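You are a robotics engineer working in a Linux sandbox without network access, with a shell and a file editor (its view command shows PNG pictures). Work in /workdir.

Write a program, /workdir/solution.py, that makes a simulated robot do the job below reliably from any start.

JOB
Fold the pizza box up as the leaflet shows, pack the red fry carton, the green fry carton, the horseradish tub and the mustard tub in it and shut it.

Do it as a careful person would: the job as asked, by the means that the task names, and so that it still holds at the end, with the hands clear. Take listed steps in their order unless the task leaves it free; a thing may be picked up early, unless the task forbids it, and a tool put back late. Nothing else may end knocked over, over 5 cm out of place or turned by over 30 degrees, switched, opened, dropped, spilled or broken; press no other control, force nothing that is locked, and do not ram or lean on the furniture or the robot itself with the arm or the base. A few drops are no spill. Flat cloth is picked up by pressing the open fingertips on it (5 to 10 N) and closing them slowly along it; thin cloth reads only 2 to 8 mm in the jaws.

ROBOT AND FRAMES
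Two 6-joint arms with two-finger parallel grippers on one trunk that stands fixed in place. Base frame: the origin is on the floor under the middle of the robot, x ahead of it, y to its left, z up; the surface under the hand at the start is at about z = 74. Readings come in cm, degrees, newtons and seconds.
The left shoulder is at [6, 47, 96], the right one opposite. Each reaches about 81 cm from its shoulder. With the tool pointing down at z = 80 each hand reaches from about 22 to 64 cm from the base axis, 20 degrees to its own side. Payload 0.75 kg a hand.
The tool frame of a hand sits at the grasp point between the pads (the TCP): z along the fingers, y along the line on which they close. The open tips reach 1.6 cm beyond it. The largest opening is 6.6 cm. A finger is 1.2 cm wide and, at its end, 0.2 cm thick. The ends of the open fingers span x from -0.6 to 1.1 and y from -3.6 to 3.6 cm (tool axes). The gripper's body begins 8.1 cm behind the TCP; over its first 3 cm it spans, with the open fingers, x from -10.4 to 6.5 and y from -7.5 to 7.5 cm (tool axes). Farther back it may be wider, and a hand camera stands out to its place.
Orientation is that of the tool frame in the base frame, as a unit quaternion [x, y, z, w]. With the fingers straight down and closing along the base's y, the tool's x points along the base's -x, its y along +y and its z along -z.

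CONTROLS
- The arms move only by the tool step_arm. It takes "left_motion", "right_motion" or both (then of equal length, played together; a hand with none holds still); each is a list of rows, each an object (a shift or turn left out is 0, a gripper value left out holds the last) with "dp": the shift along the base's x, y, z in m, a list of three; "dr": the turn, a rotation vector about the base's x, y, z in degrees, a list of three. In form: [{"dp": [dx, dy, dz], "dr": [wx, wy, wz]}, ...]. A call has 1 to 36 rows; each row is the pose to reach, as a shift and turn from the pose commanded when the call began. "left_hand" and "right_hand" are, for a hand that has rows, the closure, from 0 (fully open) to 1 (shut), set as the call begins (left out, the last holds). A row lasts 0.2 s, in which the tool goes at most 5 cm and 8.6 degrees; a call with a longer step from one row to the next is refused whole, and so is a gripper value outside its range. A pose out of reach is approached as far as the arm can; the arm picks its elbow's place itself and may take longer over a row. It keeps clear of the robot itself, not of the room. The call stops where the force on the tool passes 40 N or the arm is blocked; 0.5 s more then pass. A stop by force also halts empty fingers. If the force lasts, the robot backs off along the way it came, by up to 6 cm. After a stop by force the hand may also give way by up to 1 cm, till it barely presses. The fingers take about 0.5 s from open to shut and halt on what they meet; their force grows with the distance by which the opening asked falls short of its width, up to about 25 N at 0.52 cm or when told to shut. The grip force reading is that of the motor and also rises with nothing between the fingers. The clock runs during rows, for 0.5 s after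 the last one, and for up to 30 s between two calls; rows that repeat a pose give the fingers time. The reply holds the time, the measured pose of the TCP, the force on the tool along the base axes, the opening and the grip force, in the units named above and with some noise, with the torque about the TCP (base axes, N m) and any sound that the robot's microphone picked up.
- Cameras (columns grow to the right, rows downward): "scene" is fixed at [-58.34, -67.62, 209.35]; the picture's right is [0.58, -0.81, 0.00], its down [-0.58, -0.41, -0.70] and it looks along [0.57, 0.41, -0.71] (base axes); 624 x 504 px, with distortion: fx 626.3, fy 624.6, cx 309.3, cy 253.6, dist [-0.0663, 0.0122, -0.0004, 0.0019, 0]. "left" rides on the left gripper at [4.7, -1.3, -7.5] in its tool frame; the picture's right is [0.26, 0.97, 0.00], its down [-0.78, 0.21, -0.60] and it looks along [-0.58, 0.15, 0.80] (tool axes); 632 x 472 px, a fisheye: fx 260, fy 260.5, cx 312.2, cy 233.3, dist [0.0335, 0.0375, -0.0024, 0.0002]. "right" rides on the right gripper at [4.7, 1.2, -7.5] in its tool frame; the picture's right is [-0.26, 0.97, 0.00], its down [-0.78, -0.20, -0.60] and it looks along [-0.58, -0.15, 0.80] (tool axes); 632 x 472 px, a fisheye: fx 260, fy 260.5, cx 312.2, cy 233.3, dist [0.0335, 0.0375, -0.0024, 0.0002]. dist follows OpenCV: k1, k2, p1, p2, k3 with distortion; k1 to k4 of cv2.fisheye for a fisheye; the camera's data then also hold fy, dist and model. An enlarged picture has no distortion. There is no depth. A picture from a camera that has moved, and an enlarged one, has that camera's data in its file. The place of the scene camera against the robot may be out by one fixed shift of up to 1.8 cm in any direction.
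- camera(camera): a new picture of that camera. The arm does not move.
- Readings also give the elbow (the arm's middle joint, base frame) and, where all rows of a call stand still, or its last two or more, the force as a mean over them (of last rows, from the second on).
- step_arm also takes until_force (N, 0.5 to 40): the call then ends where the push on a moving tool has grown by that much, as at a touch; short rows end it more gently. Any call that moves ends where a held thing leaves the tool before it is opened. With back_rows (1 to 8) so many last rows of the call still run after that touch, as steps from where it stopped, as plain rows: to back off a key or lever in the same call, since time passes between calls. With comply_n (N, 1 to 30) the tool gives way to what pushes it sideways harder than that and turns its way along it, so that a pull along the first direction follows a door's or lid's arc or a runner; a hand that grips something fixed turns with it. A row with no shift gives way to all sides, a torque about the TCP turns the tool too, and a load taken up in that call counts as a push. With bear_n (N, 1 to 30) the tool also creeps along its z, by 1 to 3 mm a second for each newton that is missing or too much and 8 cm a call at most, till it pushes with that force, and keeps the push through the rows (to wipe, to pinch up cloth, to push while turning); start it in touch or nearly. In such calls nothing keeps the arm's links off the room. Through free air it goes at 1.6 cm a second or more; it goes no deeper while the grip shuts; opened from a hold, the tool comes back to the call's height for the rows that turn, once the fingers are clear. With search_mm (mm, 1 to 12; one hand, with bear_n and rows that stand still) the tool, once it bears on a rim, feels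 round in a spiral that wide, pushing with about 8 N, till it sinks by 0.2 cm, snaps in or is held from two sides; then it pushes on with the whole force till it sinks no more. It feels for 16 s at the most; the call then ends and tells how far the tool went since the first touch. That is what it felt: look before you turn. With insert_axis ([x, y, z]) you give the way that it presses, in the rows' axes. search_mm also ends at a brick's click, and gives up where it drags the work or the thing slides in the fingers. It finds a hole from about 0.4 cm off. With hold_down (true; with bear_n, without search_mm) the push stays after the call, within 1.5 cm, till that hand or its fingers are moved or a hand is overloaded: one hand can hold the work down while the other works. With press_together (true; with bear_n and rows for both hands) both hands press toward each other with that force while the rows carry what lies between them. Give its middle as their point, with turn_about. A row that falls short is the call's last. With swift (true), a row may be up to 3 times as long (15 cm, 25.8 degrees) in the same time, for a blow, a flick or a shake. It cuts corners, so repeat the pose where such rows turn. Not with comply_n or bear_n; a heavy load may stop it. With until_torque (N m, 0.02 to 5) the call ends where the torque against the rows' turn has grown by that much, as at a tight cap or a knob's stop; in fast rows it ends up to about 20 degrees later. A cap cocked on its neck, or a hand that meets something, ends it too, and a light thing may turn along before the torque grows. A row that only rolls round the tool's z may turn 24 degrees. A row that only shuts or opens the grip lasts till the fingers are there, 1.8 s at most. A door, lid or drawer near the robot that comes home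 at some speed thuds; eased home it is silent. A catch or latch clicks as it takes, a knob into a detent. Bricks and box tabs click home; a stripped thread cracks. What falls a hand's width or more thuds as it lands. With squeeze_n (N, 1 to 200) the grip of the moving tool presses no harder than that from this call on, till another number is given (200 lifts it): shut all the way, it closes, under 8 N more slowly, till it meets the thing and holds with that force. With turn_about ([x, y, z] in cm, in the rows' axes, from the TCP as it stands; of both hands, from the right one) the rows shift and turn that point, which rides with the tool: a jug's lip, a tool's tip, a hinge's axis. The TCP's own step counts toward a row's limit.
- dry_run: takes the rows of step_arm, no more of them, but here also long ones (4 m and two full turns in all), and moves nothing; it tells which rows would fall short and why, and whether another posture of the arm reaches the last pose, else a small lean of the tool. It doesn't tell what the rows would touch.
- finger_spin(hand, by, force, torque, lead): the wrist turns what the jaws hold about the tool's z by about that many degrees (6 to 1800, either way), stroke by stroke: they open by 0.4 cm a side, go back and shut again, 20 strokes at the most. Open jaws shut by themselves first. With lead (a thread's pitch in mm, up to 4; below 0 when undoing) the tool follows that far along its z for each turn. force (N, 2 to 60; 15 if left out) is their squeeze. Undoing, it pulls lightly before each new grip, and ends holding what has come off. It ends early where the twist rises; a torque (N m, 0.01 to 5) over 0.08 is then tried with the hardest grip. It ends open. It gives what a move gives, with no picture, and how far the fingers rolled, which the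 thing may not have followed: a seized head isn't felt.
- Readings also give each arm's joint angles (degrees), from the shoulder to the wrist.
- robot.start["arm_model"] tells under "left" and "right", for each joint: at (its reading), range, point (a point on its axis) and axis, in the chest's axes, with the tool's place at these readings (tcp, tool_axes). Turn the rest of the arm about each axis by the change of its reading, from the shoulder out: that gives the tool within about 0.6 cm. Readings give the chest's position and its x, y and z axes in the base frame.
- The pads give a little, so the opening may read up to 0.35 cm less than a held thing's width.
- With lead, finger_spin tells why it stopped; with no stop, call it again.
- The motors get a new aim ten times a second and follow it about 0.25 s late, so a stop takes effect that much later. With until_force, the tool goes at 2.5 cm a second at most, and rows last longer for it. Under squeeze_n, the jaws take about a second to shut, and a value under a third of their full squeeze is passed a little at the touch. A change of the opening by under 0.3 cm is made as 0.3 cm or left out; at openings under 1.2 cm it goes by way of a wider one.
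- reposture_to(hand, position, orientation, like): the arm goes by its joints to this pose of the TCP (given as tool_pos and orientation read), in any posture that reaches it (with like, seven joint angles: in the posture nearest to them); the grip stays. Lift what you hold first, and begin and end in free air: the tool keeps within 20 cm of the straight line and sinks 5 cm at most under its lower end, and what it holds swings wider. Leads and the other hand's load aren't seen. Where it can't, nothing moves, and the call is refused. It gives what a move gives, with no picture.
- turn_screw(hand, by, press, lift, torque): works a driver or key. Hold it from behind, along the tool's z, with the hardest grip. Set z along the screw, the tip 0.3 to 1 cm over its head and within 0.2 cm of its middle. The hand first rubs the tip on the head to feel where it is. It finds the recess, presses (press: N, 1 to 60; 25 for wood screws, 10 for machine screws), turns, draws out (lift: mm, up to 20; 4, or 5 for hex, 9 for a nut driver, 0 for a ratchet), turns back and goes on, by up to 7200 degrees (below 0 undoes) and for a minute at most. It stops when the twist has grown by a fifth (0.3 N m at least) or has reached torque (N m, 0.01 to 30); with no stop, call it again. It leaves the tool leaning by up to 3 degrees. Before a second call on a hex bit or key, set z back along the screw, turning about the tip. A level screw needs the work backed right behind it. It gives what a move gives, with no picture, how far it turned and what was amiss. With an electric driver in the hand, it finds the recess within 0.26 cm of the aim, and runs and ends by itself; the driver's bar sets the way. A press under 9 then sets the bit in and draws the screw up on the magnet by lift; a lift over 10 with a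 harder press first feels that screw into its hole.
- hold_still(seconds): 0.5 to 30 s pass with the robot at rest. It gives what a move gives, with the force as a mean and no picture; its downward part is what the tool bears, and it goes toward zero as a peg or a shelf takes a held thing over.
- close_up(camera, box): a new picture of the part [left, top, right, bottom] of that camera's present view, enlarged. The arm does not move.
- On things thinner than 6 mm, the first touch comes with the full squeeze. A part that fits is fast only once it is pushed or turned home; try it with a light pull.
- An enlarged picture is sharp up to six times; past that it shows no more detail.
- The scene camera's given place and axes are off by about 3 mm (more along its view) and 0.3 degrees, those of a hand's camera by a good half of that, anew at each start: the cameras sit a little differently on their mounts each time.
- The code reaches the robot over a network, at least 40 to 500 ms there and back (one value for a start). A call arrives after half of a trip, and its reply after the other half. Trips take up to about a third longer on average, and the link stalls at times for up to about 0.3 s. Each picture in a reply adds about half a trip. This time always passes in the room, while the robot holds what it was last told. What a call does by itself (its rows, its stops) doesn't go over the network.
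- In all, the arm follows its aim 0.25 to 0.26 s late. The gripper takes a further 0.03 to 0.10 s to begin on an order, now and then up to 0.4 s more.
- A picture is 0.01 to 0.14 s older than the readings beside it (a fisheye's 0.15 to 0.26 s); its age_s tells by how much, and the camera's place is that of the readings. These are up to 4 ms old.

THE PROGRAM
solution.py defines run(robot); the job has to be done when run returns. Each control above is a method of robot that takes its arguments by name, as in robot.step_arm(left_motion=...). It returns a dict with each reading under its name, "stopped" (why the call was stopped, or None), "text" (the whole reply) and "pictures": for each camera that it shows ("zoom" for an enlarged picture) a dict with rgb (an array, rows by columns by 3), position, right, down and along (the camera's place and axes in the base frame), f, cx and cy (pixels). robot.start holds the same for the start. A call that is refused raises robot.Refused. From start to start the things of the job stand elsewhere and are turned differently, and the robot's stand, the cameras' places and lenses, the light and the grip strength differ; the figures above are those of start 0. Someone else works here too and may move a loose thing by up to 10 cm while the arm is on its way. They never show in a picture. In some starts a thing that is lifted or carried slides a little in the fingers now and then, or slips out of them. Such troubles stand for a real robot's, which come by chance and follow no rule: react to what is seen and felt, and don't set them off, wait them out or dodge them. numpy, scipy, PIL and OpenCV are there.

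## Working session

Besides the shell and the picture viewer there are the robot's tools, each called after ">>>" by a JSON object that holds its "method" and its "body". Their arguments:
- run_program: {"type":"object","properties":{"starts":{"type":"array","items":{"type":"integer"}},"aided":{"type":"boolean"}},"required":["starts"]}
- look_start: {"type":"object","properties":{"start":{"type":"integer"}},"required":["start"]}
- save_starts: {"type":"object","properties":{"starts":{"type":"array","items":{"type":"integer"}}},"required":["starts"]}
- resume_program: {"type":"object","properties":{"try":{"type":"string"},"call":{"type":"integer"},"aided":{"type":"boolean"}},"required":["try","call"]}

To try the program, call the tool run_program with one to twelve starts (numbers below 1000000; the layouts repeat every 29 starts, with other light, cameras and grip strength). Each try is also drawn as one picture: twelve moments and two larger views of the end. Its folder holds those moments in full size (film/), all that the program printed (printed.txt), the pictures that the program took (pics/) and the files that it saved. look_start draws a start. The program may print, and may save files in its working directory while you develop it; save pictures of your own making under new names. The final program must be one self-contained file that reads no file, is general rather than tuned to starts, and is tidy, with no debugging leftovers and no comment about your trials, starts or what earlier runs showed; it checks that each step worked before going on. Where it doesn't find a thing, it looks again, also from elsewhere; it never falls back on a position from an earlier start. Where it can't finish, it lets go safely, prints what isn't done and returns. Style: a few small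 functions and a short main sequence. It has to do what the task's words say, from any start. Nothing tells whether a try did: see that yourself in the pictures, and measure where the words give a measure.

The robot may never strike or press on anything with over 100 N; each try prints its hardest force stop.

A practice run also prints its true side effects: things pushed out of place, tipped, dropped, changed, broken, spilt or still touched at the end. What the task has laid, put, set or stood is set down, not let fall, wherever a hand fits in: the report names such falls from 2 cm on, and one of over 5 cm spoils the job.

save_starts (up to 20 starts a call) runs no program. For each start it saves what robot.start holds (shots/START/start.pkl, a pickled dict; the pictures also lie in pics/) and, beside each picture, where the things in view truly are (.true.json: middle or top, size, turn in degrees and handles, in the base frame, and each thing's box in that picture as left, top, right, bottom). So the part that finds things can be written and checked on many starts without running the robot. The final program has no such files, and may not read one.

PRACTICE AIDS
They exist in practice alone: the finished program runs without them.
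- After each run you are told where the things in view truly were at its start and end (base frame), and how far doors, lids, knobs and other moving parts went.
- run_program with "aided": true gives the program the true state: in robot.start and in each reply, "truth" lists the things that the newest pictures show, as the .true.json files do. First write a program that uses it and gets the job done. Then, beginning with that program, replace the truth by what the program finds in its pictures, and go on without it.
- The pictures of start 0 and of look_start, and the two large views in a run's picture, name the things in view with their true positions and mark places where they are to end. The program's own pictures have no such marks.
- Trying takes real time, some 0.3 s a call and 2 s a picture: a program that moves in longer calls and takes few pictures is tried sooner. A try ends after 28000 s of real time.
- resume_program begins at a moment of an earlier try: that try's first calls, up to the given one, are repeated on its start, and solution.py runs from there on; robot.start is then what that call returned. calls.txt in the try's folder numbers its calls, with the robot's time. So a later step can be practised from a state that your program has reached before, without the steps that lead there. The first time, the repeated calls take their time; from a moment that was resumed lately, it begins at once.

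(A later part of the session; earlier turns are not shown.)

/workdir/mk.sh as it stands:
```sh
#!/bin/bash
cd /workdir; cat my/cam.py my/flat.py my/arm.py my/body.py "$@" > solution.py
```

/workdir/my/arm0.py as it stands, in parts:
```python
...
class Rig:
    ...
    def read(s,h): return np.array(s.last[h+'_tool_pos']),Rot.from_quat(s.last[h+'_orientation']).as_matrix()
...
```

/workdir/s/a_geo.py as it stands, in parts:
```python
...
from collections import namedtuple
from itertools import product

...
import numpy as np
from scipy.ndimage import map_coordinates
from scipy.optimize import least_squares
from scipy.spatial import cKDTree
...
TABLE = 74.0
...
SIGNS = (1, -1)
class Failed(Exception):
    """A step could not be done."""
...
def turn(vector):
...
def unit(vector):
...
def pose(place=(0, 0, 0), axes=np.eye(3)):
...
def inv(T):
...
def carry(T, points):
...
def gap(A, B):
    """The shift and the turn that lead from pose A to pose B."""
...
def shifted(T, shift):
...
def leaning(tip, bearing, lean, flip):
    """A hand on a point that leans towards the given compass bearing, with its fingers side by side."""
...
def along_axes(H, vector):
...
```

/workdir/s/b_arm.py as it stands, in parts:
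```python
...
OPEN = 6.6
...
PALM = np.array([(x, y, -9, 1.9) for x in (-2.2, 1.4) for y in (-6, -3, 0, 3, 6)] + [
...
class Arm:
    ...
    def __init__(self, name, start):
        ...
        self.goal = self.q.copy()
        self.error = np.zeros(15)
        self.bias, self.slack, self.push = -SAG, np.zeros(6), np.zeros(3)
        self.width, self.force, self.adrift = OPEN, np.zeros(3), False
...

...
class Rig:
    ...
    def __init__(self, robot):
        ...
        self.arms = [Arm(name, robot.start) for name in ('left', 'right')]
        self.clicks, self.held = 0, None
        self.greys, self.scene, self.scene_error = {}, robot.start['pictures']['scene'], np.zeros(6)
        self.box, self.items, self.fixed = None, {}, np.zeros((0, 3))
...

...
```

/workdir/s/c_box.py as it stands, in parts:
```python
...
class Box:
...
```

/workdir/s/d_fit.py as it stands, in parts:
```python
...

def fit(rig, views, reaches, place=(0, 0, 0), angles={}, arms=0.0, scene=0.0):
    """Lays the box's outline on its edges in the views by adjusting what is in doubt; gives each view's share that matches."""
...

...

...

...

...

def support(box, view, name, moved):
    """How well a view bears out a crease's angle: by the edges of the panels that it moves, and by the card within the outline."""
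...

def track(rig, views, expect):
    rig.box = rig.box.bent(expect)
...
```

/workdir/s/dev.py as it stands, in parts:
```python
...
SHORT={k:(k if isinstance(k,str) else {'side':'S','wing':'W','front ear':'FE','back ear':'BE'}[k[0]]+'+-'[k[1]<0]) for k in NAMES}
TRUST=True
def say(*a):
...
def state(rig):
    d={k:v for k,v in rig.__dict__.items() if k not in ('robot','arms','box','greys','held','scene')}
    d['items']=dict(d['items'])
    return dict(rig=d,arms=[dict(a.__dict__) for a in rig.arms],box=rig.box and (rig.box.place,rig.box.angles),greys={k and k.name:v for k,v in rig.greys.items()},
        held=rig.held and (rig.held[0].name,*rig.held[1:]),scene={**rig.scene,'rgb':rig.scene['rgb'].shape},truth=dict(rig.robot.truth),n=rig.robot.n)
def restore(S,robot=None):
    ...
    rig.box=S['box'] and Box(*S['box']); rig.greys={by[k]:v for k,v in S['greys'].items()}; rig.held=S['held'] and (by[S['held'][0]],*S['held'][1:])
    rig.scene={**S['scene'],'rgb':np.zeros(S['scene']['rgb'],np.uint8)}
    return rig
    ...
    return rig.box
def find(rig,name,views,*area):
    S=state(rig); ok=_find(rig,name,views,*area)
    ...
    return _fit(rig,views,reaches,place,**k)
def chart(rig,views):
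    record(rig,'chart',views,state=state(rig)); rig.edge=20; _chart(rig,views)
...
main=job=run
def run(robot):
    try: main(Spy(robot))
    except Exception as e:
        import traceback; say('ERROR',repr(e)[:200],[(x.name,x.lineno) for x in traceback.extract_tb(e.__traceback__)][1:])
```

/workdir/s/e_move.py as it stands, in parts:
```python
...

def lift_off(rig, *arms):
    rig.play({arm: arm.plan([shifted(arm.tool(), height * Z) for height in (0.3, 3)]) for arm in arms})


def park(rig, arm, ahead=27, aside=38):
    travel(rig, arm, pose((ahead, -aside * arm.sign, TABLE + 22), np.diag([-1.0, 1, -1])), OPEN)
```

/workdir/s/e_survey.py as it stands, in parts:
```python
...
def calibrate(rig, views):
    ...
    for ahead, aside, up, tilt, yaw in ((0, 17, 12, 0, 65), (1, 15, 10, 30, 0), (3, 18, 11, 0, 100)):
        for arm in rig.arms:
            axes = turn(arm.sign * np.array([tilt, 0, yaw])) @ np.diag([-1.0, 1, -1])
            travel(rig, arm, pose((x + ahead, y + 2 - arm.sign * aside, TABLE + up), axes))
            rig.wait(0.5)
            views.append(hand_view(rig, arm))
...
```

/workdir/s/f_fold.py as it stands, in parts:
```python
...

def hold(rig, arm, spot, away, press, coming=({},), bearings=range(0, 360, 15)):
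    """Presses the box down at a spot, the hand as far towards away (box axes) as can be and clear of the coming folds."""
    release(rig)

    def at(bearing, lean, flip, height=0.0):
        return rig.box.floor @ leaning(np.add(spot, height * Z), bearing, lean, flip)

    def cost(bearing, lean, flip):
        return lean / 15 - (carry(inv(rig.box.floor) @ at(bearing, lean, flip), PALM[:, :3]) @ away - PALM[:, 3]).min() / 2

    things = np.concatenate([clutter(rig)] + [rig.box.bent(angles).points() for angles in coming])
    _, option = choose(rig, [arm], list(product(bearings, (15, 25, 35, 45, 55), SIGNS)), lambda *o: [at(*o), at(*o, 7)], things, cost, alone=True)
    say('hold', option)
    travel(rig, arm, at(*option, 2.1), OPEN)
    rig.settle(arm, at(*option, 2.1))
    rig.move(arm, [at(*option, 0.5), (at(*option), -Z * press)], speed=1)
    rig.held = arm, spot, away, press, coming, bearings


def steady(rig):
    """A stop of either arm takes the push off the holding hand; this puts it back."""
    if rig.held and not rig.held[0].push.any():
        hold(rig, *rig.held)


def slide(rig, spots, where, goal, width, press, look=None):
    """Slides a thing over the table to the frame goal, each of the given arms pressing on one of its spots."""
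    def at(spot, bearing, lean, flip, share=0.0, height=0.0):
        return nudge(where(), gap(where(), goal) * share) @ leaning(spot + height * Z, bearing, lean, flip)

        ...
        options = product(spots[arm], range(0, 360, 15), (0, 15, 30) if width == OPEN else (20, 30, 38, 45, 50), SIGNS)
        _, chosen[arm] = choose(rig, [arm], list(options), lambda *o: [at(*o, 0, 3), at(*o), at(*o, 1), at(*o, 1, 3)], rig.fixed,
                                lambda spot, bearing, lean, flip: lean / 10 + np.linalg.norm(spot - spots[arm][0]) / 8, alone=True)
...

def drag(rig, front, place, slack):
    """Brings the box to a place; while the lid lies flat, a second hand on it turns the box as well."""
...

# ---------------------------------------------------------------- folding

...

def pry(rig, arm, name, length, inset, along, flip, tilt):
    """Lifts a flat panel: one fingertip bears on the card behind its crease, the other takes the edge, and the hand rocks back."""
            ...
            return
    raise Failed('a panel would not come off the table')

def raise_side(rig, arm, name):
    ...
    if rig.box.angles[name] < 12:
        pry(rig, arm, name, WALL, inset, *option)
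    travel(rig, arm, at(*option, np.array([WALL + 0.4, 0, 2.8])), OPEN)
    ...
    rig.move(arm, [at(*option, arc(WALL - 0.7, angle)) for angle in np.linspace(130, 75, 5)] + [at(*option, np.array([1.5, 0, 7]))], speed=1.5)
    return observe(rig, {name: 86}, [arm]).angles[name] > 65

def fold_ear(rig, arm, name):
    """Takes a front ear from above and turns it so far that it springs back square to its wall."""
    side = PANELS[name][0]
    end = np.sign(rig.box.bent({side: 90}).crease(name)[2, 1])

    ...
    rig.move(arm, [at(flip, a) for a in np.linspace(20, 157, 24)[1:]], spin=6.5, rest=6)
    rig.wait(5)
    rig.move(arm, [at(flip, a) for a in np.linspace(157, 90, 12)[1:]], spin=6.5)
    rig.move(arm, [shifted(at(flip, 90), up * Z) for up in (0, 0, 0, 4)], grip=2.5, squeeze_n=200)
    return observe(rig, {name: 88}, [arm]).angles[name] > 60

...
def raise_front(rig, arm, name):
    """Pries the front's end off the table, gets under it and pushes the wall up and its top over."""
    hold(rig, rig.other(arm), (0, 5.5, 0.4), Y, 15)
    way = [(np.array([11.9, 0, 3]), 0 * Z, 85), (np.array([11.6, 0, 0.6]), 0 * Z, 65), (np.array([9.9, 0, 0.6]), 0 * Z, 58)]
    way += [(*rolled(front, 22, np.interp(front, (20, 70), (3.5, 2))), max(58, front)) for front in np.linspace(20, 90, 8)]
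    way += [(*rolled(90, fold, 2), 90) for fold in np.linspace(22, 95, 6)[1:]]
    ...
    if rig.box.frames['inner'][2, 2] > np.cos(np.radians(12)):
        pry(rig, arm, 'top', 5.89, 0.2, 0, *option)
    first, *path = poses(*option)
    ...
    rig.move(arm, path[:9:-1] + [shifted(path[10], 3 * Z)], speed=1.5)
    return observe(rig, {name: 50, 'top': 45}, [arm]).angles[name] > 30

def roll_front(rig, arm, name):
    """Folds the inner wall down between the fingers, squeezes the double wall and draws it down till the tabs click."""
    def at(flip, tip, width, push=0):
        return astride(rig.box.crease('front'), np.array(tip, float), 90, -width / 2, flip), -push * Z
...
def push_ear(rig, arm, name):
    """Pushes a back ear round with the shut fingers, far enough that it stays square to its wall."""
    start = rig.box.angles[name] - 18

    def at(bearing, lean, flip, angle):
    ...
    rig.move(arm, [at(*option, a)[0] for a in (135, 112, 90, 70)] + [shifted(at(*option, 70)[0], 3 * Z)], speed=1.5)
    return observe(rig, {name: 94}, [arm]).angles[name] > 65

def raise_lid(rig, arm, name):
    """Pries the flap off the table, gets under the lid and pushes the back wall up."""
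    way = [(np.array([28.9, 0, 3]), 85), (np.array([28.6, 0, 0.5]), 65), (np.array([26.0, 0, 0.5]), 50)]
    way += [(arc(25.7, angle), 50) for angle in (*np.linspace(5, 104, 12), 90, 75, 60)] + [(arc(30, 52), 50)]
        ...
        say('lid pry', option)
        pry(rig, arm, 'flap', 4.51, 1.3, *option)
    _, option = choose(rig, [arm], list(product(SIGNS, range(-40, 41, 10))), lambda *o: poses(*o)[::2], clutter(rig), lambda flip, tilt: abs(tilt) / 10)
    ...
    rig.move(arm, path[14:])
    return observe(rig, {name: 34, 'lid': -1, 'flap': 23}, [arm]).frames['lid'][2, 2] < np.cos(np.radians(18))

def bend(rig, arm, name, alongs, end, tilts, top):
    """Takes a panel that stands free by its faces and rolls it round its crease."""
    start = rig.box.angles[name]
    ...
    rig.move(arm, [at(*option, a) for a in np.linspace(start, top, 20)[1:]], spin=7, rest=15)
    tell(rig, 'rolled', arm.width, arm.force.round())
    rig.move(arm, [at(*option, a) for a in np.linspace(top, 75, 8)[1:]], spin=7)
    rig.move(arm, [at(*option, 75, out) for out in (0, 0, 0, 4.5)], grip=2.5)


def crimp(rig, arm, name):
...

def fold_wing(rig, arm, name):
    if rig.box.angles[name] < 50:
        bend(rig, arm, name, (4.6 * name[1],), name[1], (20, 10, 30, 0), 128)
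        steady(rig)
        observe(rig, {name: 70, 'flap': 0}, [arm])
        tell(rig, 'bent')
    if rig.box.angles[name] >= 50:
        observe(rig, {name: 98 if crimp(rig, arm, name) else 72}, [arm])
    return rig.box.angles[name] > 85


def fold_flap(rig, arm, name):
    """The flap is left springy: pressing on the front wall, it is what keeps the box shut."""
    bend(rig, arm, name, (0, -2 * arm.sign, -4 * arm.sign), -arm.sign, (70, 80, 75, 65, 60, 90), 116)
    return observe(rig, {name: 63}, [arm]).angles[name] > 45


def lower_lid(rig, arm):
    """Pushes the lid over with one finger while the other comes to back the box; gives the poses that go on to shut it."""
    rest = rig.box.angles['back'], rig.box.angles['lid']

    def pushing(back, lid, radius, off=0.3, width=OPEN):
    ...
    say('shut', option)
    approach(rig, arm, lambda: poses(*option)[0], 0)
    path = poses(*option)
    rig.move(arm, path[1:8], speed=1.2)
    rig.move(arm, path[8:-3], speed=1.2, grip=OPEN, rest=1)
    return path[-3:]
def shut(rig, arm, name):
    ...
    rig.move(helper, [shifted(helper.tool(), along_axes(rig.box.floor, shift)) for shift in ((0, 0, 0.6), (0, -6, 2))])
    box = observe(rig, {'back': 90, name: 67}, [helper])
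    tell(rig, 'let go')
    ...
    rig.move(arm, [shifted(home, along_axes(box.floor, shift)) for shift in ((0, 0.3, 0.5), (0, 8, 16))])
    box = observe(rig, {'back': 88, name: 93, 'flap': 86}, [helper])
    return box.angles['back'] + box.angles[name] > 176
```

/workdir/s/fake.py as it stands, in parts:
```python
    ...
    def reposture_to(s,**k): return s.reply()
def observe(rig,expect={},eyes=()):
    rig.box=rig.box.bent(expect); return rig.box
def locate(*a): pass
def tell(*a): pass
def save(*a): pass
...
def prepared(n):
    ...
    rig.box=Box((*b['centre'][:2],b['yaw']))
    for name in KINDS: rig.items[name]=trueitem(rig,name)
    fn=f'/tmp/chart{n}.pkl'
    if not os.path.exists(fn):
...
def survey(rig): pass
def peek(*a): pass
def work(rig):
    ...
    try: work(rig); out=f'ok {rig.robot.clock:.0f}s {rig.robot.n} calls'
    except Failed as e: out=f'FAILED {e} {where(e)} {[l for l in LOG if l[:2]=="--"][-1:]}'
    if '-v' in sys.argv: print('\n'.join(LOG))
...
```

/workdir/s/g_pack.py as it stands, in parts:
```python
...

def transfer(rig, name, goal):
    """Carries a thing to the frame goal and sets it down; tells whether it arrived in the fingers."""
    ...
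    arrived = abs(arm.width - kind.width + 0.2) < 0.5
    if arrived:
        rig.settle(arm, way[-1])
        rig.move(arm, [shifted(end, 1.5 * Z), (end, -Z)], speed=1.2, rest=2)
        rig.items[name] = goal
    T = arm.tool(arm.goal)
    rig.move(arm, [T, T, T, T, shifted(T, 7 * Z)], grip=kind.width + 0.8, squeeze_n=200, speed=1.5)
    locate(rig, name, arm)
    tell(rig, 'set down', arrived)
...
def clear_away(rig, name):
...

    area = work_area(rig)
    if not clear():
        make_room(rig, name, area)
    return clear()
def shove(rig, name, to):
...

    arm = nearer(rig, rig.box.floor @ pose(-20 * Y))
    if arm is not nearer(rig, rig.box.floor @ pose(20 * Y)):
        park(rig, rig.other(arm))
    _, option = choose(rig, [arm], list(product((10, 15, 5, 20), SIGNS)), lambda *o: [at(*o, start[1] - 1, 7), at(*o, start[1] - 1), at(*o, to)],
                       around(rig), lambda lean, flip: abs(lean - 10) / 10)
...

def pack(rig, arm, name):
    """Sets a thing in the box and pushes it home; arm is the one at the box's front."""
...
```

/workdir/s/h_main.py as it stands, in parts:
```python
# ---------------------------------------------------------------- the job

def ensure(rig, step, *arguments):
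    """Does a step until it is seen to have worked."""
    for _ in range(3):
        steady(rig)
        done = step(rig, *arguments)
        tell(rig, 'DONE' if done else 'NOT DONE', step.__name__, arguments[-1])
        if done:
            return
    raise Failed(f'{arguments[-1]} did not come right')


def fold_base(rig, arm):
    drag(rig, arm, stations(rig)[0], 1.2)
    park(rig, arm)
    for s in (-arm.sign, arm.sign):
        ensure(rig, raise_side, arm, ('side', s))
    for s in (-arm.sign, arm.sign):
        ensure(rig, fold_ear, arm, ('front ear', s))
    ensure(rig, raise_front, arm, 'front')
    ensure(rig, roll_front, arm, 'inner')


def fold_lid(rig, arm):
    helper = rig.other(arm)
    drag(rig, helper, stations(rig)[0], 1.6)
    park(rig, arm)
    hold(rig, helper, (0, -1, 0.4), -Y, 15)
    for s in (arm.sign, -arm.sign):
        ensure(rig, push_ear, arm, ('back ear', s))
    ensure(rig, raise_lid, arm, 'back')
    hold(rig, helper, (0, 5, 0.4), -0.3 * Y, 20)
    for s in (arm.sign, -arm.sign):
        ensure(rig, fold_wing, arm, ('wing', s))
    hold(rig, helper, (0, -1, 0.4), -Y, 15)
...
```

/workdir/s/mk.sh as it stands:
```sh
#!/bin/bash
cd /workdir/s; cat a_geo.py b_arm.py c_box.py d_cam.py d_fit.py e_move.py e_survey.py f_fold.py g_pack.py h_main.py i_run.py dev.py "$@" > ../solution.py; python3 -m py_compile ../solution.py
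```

```bash
cd /workdir/s; mkdir -p old2; cp *.py old2/; python3 - <<'E'
def sub(f,a,b,new):
    s=open(f).read(); i=s.index(a); j=s.index(b,i) if b else len(s); open(f,'w').write(s[:i]+new+s[j:])
def rep(f,a,new,count=1):
    s=open(f).read(); assert a in s,(f,a); open(f,'w').write(s.replace(a,new) if count==0 else s.replace(a,new,count))
rep('a_geo.py','from itertools import product','from contextlib import suppress\nfrom itertools import product')
rep('a_geo.py','from scipy.ndimage import map_coordinates\n','')
rep('b_arm.py','        self.error = np.zeros(15)\n','        self.error = self.learnt = np.zeros(15)\n')
rep('b_arm.py','        self.clicks, self.held = 0, None\n','        self.clicks, self.held, self.front, self.station = 0, None, None, None\n')
sub('d_fit.py','def support',None,'''def cover(box, view):
    """The evidence for card within the box's outline, less that against it, in square centimetres."""
    pixels = view.pixels(box.rim()[0])
    inside = view.covered([pixels[RIM_PANEL == k] for k in range(len(PANELS))])
    return (inside * view.evidence('box')[::2, ::2]).sum() * (2 * np.linalg.norm(box.floor[:3, 3] - view.eye[:3, 3]) / view.picture['f']) ** 2


def edges(box, view, moved):
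    """How well a view shows the edges of the given panels, leaving out those that fall on other edges."""
    points, outward, normals = box.rim()
    origin, own = view.eye[:3, 3], np.isin(RIM_PANEL, moved)
    distance = np.linalg.norm(points - origin, axis=1)
    rays = (points - origin) / distance[:, None]
    across = np.cross(np.cross(outward, normals), rays)[own]
    lines = view.pixels(points[own, None] + (across / np.linalg.norm(across, axis=1)[:, None])[:, None] * np.linspace(-0.45, 0.45, 10)[:, None])
    telling = (box.depth(origin, points[own]) > 1 - 0.5 / distance[own]) & (sampled(view.seen, lines).min(1) > 0.9) \\
        & (cKDTree(rays[~own]).query(rays[own])[0] * distance[own] > 0.6)
    light = sampled(view.light, lines)
    return (ramp(np.abs(light[:, 3:] - light[:, :-3]).max(1), 0.1, 0.35) - 0.5)[telling].sum()


def scan(rig, views, name):
    """Tries a crease at all angles; tells whether it was far from where it was thought to be."""
    def score(step):
        box = rig.box.bent({name: thought + step})
        return sum(edges(box, view, moved) + cover(box, view) / 5 for view in views) - min(3, abs(step) / 4)

    thought, lowest = rig.box.angles[name], -45 if 'ear' in name[0] else -5
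    frames = zip(rig.box.frames.values(), rig.box.bent({name: thought + 9}).frames.values())
    moved = [k for k, (A, B) in enumerate(frames) if not np.allclose(A, B)]
    best = max((step for step in range(-140, 141, 4) if lowest < thought + step < 110 or not step), key=score)
    rig.box = rig.box.bent({name: thought + best})
    return abs(best) > 9


def match(rig, views, changed, doubt=1):
    """Fits the box and the hands' errors in their present postures; gives the share of the outline that matches."""
    for view in views:
        if view.arm:
            view.arm.error = view.arm.learnt
    angles = {**dict.fromkeys(('back', 'lid', 'flap'), 3 * (rig.box.angles['back'] > 10)), **dict.fromkeys(changed, 7)}
    shares = fit(rig, views, (2.5 * doubt, 1.5, 0.8, 0.4), doubt * np.array([1, 1, 3]), angles=angles, arms=0.35)
    return (shares.max() + shares[0]) / 2


def seek(rig, views, was):
    """Searches round the place where the box was, in case it has been moved."""
    views = [close_view(rig, was.points(), 15), *views[1:]]
    places = (Box(was.place + step, was.angles) for step in product(range(-12, 13, 2), range(-12, 13, 2), (-18, 0, 18)))
    rig.box = max(places, key=lambda box: cover(box, views[0]))
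    fit(rig, views[:1], (4, 2), (2, 2, 8))
    return match(rig, views, ())


def track(rig, views, expect, sure):
    rig.box = was = rig.box.bent(expect)
    share = match(rig, views, expect)
    if not sure and any([scan(rig, views, name) for name in expect]):
        share = match(rig, views, expect)
    if share < 0.65 and not rig.held:
        near, errors = rig.box, [arm.error for arm in rig.arms]
        if seek(rig, views, was) < share + 0.05:
            rig.box, (rig.arms[0].error, rig.arms[1].error) = near, errors
    return share


def observe(rig, expect={}, eyes=(), sure=False):
    """Looks at the box after its creases were to go to the expected angles; sure means that the hand felt them go."""
    views = [close_view(rig, np.r_[rig.box.points(), rig.box.bent(expect).points()], 5)] + [hand_view(rig, arm) for arm in eyes]
    track(rig, views, expect, sure)
    return rig.box


''')
rep('e_survey.py',"    for name in KINDS:\n        if not find(rig, name, views):","    for arm in rig.arms:\n        arm.learnt = arm.error\n    for name in KINDS:\n        if not find(rig, name, views):")
sub('e_move.py','def lift_off',None,'''def lift_off(rig, *arms):
    rig.play({arm: arm.plan([shifted(arm.tool(), height * Z) for height in (0.3, 3)]) for arm in arms})


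def park(rig, arm, ahead=27, aside=38):
    T = pose((ahead, -aside * arm.sign, TABLE + 22), np.diag([-1.0, 1, -1]))
    if np.linalg.norm(gap(arm.tool(arm.goal), T)) > 5:
        travel(rig, arm, T, OPEN)


def withdraw(rig):
    """Opens both hands, draws them back from what they touch and parks them."""
    rig.held = None
    for arm in rig.arms:
        T = arm.tool()
        for shift in (3 * Z - 5 * T[:3, 2], 3 * Z, -3 * T[:3, 2]):
            with suppress(Failed, rig.robot.Refused):
                rig.move(arm, [T, T, T, shifted(T, shift)], speed=1.5, grip=OPEN, squeeze_n=200)
                break
    for arm in 2 * rig.arms:
        with suppress(Failed, rig.robot.Refused):
            park(rig, arm)


''')
sub('f_fold.py','def hold(','def slide','''def hold(rig, arm, spot, away, press, coming=({},), bearings=range(0, 360, 15)):
    """Presses the box down at a spot, the hand as far towards away (box axes) as can be and clear of the coming folds."""
    def at(bearing, lean, flip, height=0.0):
        return rig.box.floor @ leaning(np.add(spot, height * Z), bearing, lean, flip)

    def cost(bearing, lean, flip):
        return lean / 15 - (carry(inv(rig.box.floor) @ at(bearing, lean, flip), PALM[:, :3]) @ away - PALM[:, 3]).min() / 2

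    if rig.held and rig.held[:2] == (arm, spot) and arm.push.any():
        return
    release(rig)
    drag(rig, 1.8)
    things = np.concatenate([clutter(rig)] + [rig.box.bent(angles).points() for angles in coming])
    _, option = choose(rig, [arm], list(product(bearings, (15, 25, 35, 45, 55), SIGNS)), lambda *o: [at(*o), at(*o, 7)], things, cost, alone=True)
    say('hold', option)
    if room(rig, arm, arm.solve(at(*option, 2.1)), things, OPEN, FINGERS) < 0.5:
        park(rig, rig.other(arm))
    approach(rig, arm, lambda: at(*option, 2.1), OPEN)
    rig.move(arm, [at(*option, 0.5), (at(*option), -Z * press)], speed=1)
    rig.held = arm, spot, away, press, coming, bearings


def steady(rig):
    """A stop of either arm takes the push off the holding hand; this puts it back."""
    if rig.held:
        hold(rig, *rig.held)


''')
rep('f_fold.py',"at(*o, 1), at(*o, 1, 3)], rig.fixed,","at(*o, 1), at(*o, 1, 3)], around(rig),")
sub('f_fold.py','def drag','# ---------------------------------------------------------------- folding','''def drag(rig, slack=1.2):
    """Brings the box to its station; while the lid lies flat, a second hand on it turns the box as well."""
    flat, front = max(rig.box.angles['side', s] for s in SIGNS) < 10, rig.front
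    spots = {front: [y * Y + 0.4 * Z for y in ((-4, 2, -12, -18) if flat else (0, 4, -3, -5))
                     if cdist(carry(rig.box.floor, [y * Y]), clutter(rig)).min() > 4]}
    if rig.box.angles['back'] < 10:
        spots[rig.other(front)] = [y * Y + 0.4 * Z for y in (27, 30, 22)]
    for _ in range(5):
        goal = standing(*rig.station[:2], rig.station[2] if len(spots) > 1 else rig.box.place[2])
        off = gap(rig.box.floor, goal)
        if not spots[front] or np.linalg.norm(off[:3]) < slack and abs(off[5]) < 3 * slack:
            return
        release(rig)
        park(rig, rig.other(front))
        if slide(rig, spots, lambda: rig.box.floor, goal, OPEN, 8):
            rig.box = Box(rig.box.place + 0.85 * off[[0, 1, 5]], rig.box.angles)
            observe(rig, eyes=list(spots))
            tell(rig, 'dragged')
        slack = 1.2
    raise Failed('the box does not slide')


''')
f='f_fold.py'
sub(f,"        steady(rig)\n        observe(rig, {name: 23 * held}","    raise Failed('a panel","""        observe(rig, lifted if held else {}, [arm], sure=True)
        steady(rig)
        tell(rig, 'pried', held)
        if held:
            return
""")
rep(f,"def pry(rig, arm, name, length, inset, along, flip, tilt):","def pry(rig, arm, name, length, lifted, inset, along, flip, tilt):")
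rep(f,"pry(rig, arm, name, WALL, inset, *option)","pry(rig, arm, name, WALL, {name: 22}, inset, *option)")
rep(f,"pry(rig, arm, 'top', 5.89, 0.2, 0, *option)","pry(rig, arm, 'top', 5.89, {'inner': 14}, 0.2, 0, *option)")
rep(f,"pry(rig, arm, 'flap', 4.51, 1.3, *option)","pry(rig, arm, 'flap', 4.51, {'flap': 23}, 1.3, *option)")
rep(f,"    return observe(rig, {name: 86}, [arm]).angles[name] > 65","""    if observe(rig, {name: 88}, [arm]).angles[name] < 65:
        return False
    observe(rig, {(ear, s): -20 for ear in ('front ear', 'back ear')}, [arm], sure=True)
    return True""")
rep(f,"""    side = PANELS[name][0]
    end = np""","""    hold(rig, rig.other(arm), (0, 5.5, 0.4), Y, 15)
    side = PANELS[name][0]
    end = np""")
rep(f,"""    rig.wait(5)
    rig.move(arm, [at(flip, a) for a in np.linspace(157, 90""","""    rig.wait(5)
    pinched = arm.width > 0.1
    tell(rig, 'ear top', arm.width)
    rig.move(arm, [at(flip, a) for a in np.linspace(157, 90""")
rep(f,"observe(rig, {name: 88}, [arm]).angles[name] > 60","observe(rig, {name: 89 if pinched else 20}, [arm], pinched).angles[name] > 65")
rep(f,"observe(rig, {name: 50, 'top': 45}, [arm]).angles[name] > 30","observe(rig, {name: 47, 'top': 39, 'inner': 16}, [arm]).angles[name] > 30")
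rep(f,"""    def at(flip, tip, width, push=0):""","""    hold(rig, rig.other(arm), (0, 5.5, 0.4), Y, 15)

    def at(flip, tip, width, push=0):""")
rep(f,"""    start = rig.box.angles[name] - 18
""","""    hold(rig, rig.other(arm), (0, -1, 0.4), -Y, 15)
    start = rig.box.angles[name] - 22
""")
rep(f,"observe(rig, {name: 94}, [arm])","observe(rig, {name: 96}, [arm])")
rep(f,"""    way = [(np.array([28.9, 0, 3]), 85)""","""    hold(rig, rig.other(arm), (0, -1, 0.4), -Y, 15)
    way = [(np.array([28.9, 0, 3]), 85)""")
rep(f,"return observe(rig, {name: 34, 'lid': -1, 'flap': 23}, [arm]).frames['lid'][2, 2] < np.cos(np.radians(18))","return observe(rig, {name: 34}, [arm]).frames['lid'][2, 2] < np.cos(np.radians(20))")
rep(f,'''rolls it round its crease."""''','''rolls it round its crease; tells whether it stayed in the jaws."""''')
rep(f,"""    tell(rig, 'rolled', arm.width, arm.force.round())
""","""    tell(rig, 'rolled', arm.width, arm.force.round())
    pinched = arm.width > 0.1
""")
rep(f,"for out in (0, 0, 0, 4.5)], grip=2.5)\n","for out in (0, 0, 0, 4.5)], grip=2.5)\n    return pinched\n")
sub(f,'def fold_wing','def lower_lid','''def fold_wing(rig, arm, name):
    hold(rig, rig.other(arm), (0, 5, 0.4), -0.3 * Y, 20)
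    if rig.box.angles[name] < 55:
        felt = bend(rig, arm, name, (4.6 * name[1],), name[1], (20, 10, 30, 0), 128)
        observe(rig, {name: 70 if felt else 30, 'flap': 0}, [arm], felt)
        steady(rig)
        tell(rig, 'bent')
    if rig.box.angles[name] < 55:
        return False
    felt = crimp(rig, arm, name)
    return observe(rig, {name: 98 if felt else 72}, [arm], sure=True).angles[name] > 85 and felt


def fold_flap(rig, arm, name):
    """The flap is left springy: pressing on the front wall, it is what keeps the box shut."""
    hold(rig, rig.other(arm), (0, -1, 0.4), -Y, 15)
    felt = bend(rig, arm, name, (0, -2 * arm.sign, -4 * arm.sign), -arm.sign, (70, 80, 75, 65, 60, 90), 116)
    return observe(rig, {name: 64 if felt else 20}, [arm], felt).angles[name] > 50


''')
rep(f,"""    approach(rig, arm, lambda: poses(*option)[0], 0)
    path = poses(*option)
    rig.move(arm, path[1:8], speed=1.2)
""","""    fresh = rest[0] < 70
    approach(rig, arm, lambda: poses(*option)[0] if fresh else shifted(poses(*option)[8], along_axes(rig.box.floor, 2 * Y)), 0 if fresh else OPEN)
    path = poses(*option)
    if fresh:
        rig.move(arm, path[1:8], speed=1.2)
""")
rep(f,"    rest = rig.box.angles['back'], rig.box.angles['lid']\n","    rest = rig.box.angles['back'], min(5, rig.box.angles['lid'])\n")
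rep(f,"    box = observe(rig, {'back': 90, name: 67}, [helper])","    box = observe(rig, {'back': 90, name: 67}, [helper], sure=True)")
rep(f,"""    box = observe(rig, {'back': 88, name: 93, 'flap': 86}, [helper])
""","""    park(rig, arm)
    rig.box = rig.box.bent({'back': 88, 'flap': 86})
    box = observe(rig, {name: 92}, [helper])
""")
g='g_pack.py'
rep(g,"""    if arrived:
        rig.settle(arm, way[-1])
""","""    if arrived:
        rig.settle(arm, way[-1])
        if np.linalg.norm(goal[:3, 3] - rig.box.floor[:3, 3]) < 9:
            observe(rig, eyes=[arm])
        end = shifted(end, -slipped(rig, arm, name, inv(start) @ rig.items[name]))
        rig.settle(arm, shifted(end, (way[-1][2, 3] - end[2, 3]) * Z))
""")
rep(g,"def transfer(",'''def slipped(rig, arm, name, grasp):
    """How far a thing has slid sideways in the fingers from the given frame in the tool."""
    middle = carry(arm.tool() @ grasp, KINDS[name].height * Z)
    score, place = spot([hand_view(rig, arm)], name, grid(middle[:2], (9, 9), 0.15, middle[2] - TABLE))
    slip, across = np.r_[place[:2] - middle[:2], 0], unit(np.cross(arm.tool()[:3, 1], Z))
    say('slipped', name, round(score, 2), slip, slip @ across)
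    return across * (slip @ across) * (score > KINDS[name].score and 0.25 < abs(slip @ across) < 2.5)


def transfer(''')
rep(g,"    arm = nearer(rig, rig.box.floor @ pose(-20 * Y))\n    if arm is not nearer(rig, rig.box.floor @ pose(20 * Y)):\n        park(rig, rig.other(arm))\n","    arm = rig.front\n    park(rig, rig.other(arm))\n")
sub(g,'def pack(',None,'''def pack(rig, name):
    """Sets a thing in the box and pushes it home."""
    x, y, yaw, home = BERTHS[name]

    def off():
        T = inv(rig.box.floor) @ rig.items[name]
        return np.r_[T[:2, 3] - (x, home), T[1, 0] * (KINDS[name] is CARTON)]

    if KINDS[name] is TUB or np.any(np.abs(off()) > (2.2, 4, 0.4)):
        inside = rig.items[name][2, 3] > TABLE
        if not inside and (covered(rig, name) or reach(nearer(rig, rig.items[name]), rig.items[name]) > REACH):
            rig.station = stations(rig)[0 if covered(rig, name) else 1]
            drag(rig)
            park(rig, rig.other(nearer(rig, rig.items[name])))
            make_room(rig, name, np.r_[rig.box.points(), Box(stations(rig)[1], rig.box.angles).points()][:, :2])
        rig.station = stations(rig)[1]
        drag(rig)
        park(rig, rig.other(nearer(rig, rig.items[name])))
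        transfer(rig, name, rig.box.floor @ pose((x, y, CARD), turn(Z * yaw)))
    if KINDS[name] is CARTON and np.all(np.abs(off()) < (2.2, 4, 0.4)) and off()[1] < -0.5:
        shove(rig, name, home)
    return np.all(np.abs(off()) < (2.2, 0.9, 0.15))


''')
rep(g,"""    area = work_area(rig)
    if not clear():""","""    area = work_area(rig)
    if not clear():
        park(rig, rig.other(nearer(rig, rig.items[name])))""")
open('h_main.py','w').write('''# ---------------------------------------------------------------- the job

def ensure(rig, step, *arguments):
    """Does a step until it is seen or felt to have worked."""
    trouble = 'it did not come right'
    for _ in range(4):
        try:
            done = step(rig, *arguments)
            tell(rig, 'DONE' if done else 'NOT DONE', step.__name__, arguments[-1])
            if done:
                return
        except (Failed, rig.robot.Refused) as error:
            trouble = error
            tell(rig, 'TROUBLE', repr(error)[:150], traced(error))
            withdraw(rig)
            observe(rig, eyes=rig.arms)
    raise Failed(trouble)


def steps(rig):
    """The leaflet's folds in their order, the packing and the shutting."""
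    front, back = rig.front, rig.other(rig.front)
    return [*[(clear_away, name) for name in KINDS],
            *[(raise_side, front, ('side', s)) for s in (-front.sign, front.sign)],
            *[(fold_ear, front, ('front ear', s)) for s in (-front.sign, front.sign)],
            (raise_front, front, 'front'), (roll_front, front, 'inner'),
            *[(push_ear, back, ('back ear', s)) for s in (back.sign, -back.sign)],
            (raise_lid, back, 'back'),
            *[(fold_wing, back, ('wing', s)) for s in (back.sign, -back.sign)],
            (fold_flap, back, 'flap'),
            *[(pack, name) for name in KINDS],
            (shut, back, 'lid')]


''')
open('i_run.py','w').write('''def run(robot):
    rig, left = Rig(robot), None
    try:
        survey(rig)
        rig.front, rig.station = nearer(rig, rig.box.floor @ pose(-40 * Y)), stations(rig)[0]
        left = steps(rig)
        while left:
            ensure(rig, *left[0])
            left.pop(0)
    except (Failed, robot.Refused) as error:
        print(f'Stopped: {error}. Not done:', ', '.join(f'{step[0].__name__} {step[-1]}' for step in left) if left else 'the whole job')
    withdraw(rig)
''')
d='dev.py'
rep(d,"TRUST=True","TRUST=False")
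rep(d,"not in ('robot','arms','box','greys','held','scene')}","not in ('robot','arms','box','greys','held','scene','front')}")
rep(d,"return dict(rig=d,","return dict(front=rig.front and rig.front.name,rig=d,")
rep(d,"    rig.scene={**S","    rig.front=by[S.get('front')]\n    rig.scene={**S")
sub(d,"def track(","def find(",'''def traced(e):
    import traceback; return [(x.name,x.lineno) for x in traceback.extract_tb(e.__traceback__)][1:]
def track(rig,views,expect,sure):
    S=state(rig)
    if aided(rig): rig.wait(0.5)
    fresh=dict(rig.robot.fresh); record(rig,'track',views,state=S,expect=expect,sure=sure,truth=fresh)
    share=_track(rig,views,expect,sure); box=rig.box
    if 'pizza box' in fresh:
        t=truebox(rig); d=box.place-t.place; d[2]=(d[2]+180)%360-180
        bad=[f"{SHORT[k]} {v:.0f}/{t.angles[k]:.0f}" for k,v in box.angles.items() if NAMES[k] in fresh and abs(v-t.angles[k])>(7 if k in expect or k in ('back','lid') else 14)]
        if bad or np.abs(d/(.4,.4,1.5)).max()>1 or share<.7: say('  seen off',rig.robot.n,d,'%.2f'%share,*bad)
    elif expect or share<.7: say('  seen',box.place,'%.2f'%share,*[f"{SHORT[k]}={box.angles[k]:.0f}" for k in expect])
''')
sub(d,"def fit(","def chart(","")
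rep(d,"def peek(","def finish(robot,run,n,first):\n    rig=load(robot,run,n)\n    for step in steps(rig)[first:]: ensure(rig,*step)\n    withdraw(rig)\ndef peek(")
k='fake.py'
rep(k,"def observe(rig,expect={},eyes=()):","def slipped(*a): return np.zeros(3)\ndef observe(rig,expect={},eyes=(),sure=False):")
rep(k,"def tell(*a): pass","def tell(rig,tag,*a):\n    if tag in ('TROUBLE','NOT DONE'): raise Stop(a)\nclass Stop(Exception): pass")
rep(k,"    except Failed as e: out=f'FAILED {e} {where(e)}","    except Stop as e: out=f'FAILED {e}")
E
./mk.sh; export OMP_NUM_THREADS=1; python3 fake.py -v 13 | cut -c1-150 | tail -70
```

```text
-- 2 clear_away red fry carton
room red fry carton [ 43.5 -29.1] [ 54.5 -33.1]
transfer red fry carton (0, 0, 0, 1) [ 49.27 -31.11  79.05]
-- 8 clear_away green fry carton
-- 8 clear_away horseradish tub
-- 8 clear_away mustard tub
-- 8 raise_side ('side', 1)
slide left (array([ 0. , -4. ,  0.4]), 60, 0, -1)
slide right (array([ 0. , 27. ,  0.4]), 150, 0, 1)
hold (75, 35, 1)
panel ('side', 1) (-3, 1, 0)
-- 27 raise_side ('side', -1)
hold (105, 35, 1)
panel ('side', -1) (7, 1, 5)
-- 42 fold_ear ('front ear', 1)
hold (90, 35, 1)
-- 53 fold_ear ('front ear', -1)
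-- 60 raise_front front
sweep (1, 0)
-- 71 roll_front inner
-- 79 push_ear ('back ear', 1)
hold (240, 15, 1)
ear (210, 20, -1)
-- 87 push_ear ('back ear', -1)
ear (270, 40, 1)
-- 92 raise_lid back
lid pry (0, -1, 0)
lid sweep (-1, -10)
-- 104 fold_wing ('wing', 1)
hold (240, 15, 1)
bend ('wing', 1) (1, 10, 4.6)
crimp ('wing', 1) (-1, 15)
-- 119 fold_wing ('wing', -1)
bend ('wing', -1) (1, 20, -4.6)
crimp ('wing', -1) (-1, 25)
-- 131 fold_flap flap
hold (240, 15, 1)
bend flap (1, 70, 0)
-- 140 pack red fry carton
slide left (array([0. , 0. , 0.4]), 30, 0, -1)
slide left (array([0. , 0. , 0.4]), 30, 0, -1)
transfer red fry carton (0, 0, 0, 1) [ 56.23 -17.16  89.19]
shove (10, -1)
-- 160 pack green fry carton
room green fry carton [ 69.4 -28.6] [ 58.4 -31.6]
slide right (array([0. , 0. , 2.4]), 240, 30, -1)
transfer green fry carton (180, 0, 10, -1) [ 58.22 -14.22  86.71]
shove (10, -1)
-- 175 pack horseradish tub
transfer horseradish tub (90, 0, 0, -1) [45.39 23.93 84.19]
-- 182 pack mustard tub
room mustard tub [64.1 49. ] [60.1 48. ]
slide left (array([0. , 0. , 2.7]), 255, 20, -1)
transfer mustard tub (120, 180, 0, 1) [48.22 27.87 84.19]
-- 192 shut lid
hold (270, 35, 1)
shut (-1, 0)
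tuck (-1, 0)
13 edge 32.5 ok 665s 212 calls ['red12', 'gre11', 'mus4'] cpu 24
```

```bash
cd /workdir/s; ls -la; wc -l *.py; cat mk.sh all.sh
```

```text
total 2824
drwxr-xr-x 5 agent agent    4096 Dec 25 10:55 .
drwxr-xr-x 9 agent agent    4096 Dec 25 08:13 ..
-rw-r--r-- 1 agent agent 2687442 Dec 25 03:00 a.png
-rw-r--r-- 1 agent agent    3024 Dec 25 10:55 a_geo.py
-rwxr-xr-x 1 agent agent     174 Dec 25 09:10 all.sh
-rw-r--r-- 1 agent agent   10377 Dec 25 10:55 b_arm.py
-rw-r--r-- 1 agent agent    5542 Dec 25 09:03 c_box.py
-rw-r--r-- 1 agent agent    7305 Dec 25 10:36 d_cam.py
-rw-r--r-- 1 agent agent    8057 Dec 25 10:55 d_fit.py
-rw-r--r-- 1 agent agent    6824 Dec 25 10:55 dev.py
-rw-r--r-- 1 agent agent    5942 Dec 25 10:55 e_move.py
-rw-r--r-- 1 agent agent    5061 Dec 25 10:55 e_survey.py
-rw-r--r-- 1 agent agent    1744 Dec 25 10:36 ev.py
-rw-r--r-- 1 agent agent   23021 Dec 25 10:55 f_fold.py
-rw-r--r-- 1 agent agent    3691 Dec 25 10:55 fake.py
-rw-r--r-- 1 agent agent    1496 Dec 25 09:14 feas.py
-rw-r--r-- 1 agent agent   10188 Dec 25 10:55 g_pack.py
-rw-r--r-- 1 agent agent    1421 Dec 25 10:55 h_main.py
-rw-r--r-- 1 agent agent     476 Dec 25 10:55 i_run.py
-rwxr-xr-x 1 agent agent      98 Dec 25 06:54 last.sh
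-rw-r--r-- 1 agent agent    1988 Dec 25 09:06 lib.py
-rwxr-xr-x 1 agent agent     204 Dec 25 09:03 mk.sh
-rw-r--r-- 1 agent agent     413 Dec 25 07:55 off.py
drwxr-xr-x 2 agent agent    4096 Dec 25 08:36 old1
drwxr-xr-x 2 agent agent    4096 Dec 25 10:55 old2
-rw-r--r-- 1 agent agent     585 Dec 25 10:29 pk.py
-rw-r--r-- 1 agent agent    1071 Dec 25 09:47 plan.py
-rwxr-xr-x 1 agent agent     144 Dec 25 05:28 res.sh
drwxr-xr-x 2 agent agent    4096 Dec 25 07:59 st
-rw-r--r-- 1 agent agent    1251 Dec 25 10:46 t.py
-rw-r--r-- 1 agent agent     584 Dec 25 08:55 t2.py
-rw-r--r-- 1 agent agent     958 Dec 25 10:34 tr.py
-rw-r--r-- 1 agent agent      71 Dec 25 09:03 x1.py
-rw-r--r-- 1 agent agent     448 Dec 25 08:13 x2.py
-rw-r--r-- 1 agent agent     859 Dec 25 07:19 x3.py
    93 a_geo.py
   194 b_arm.py
   104 c_box.py
   139 d_cam.py
   153 d_fit.py
   112 dev.py
   132 e_move.py
   101 e_survey.py
    26 ev.py
   420 f_fold.py
    70 fake.py
    23 feas.py
   205 g_pack.py
    34 h_main.py
    12 i_run.py
    30 lib.py
     9 off.py
     8 pk.py
    21 plan.py
    16 t.py
    10 t2.py
    16 tr.py
     2 x1.py
     9 x2.py
    15 x3.py
  1954 total
#!/bin/bash
cd /workdir/s; cat a_geo.py b_arm.py c_box.py d_cam.py d_fit.py e_move.py e_survey.py f_fold.py g_pack.py h_main.py i_run.py dev.py "$@" > ../solution.py; python3 -m py_compile ../solution.py
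#!/bin/bash
cd /workdir/s; export OMP_NUM_THREADS=1 OPENBLAS_NUM_THREADS=1
L=${@:-$(seq 0 28)}; echo $L | tr ' ' '\n' | xargs -P2 -n4 python3 fake.py | sort -n | cut -c1-230
```

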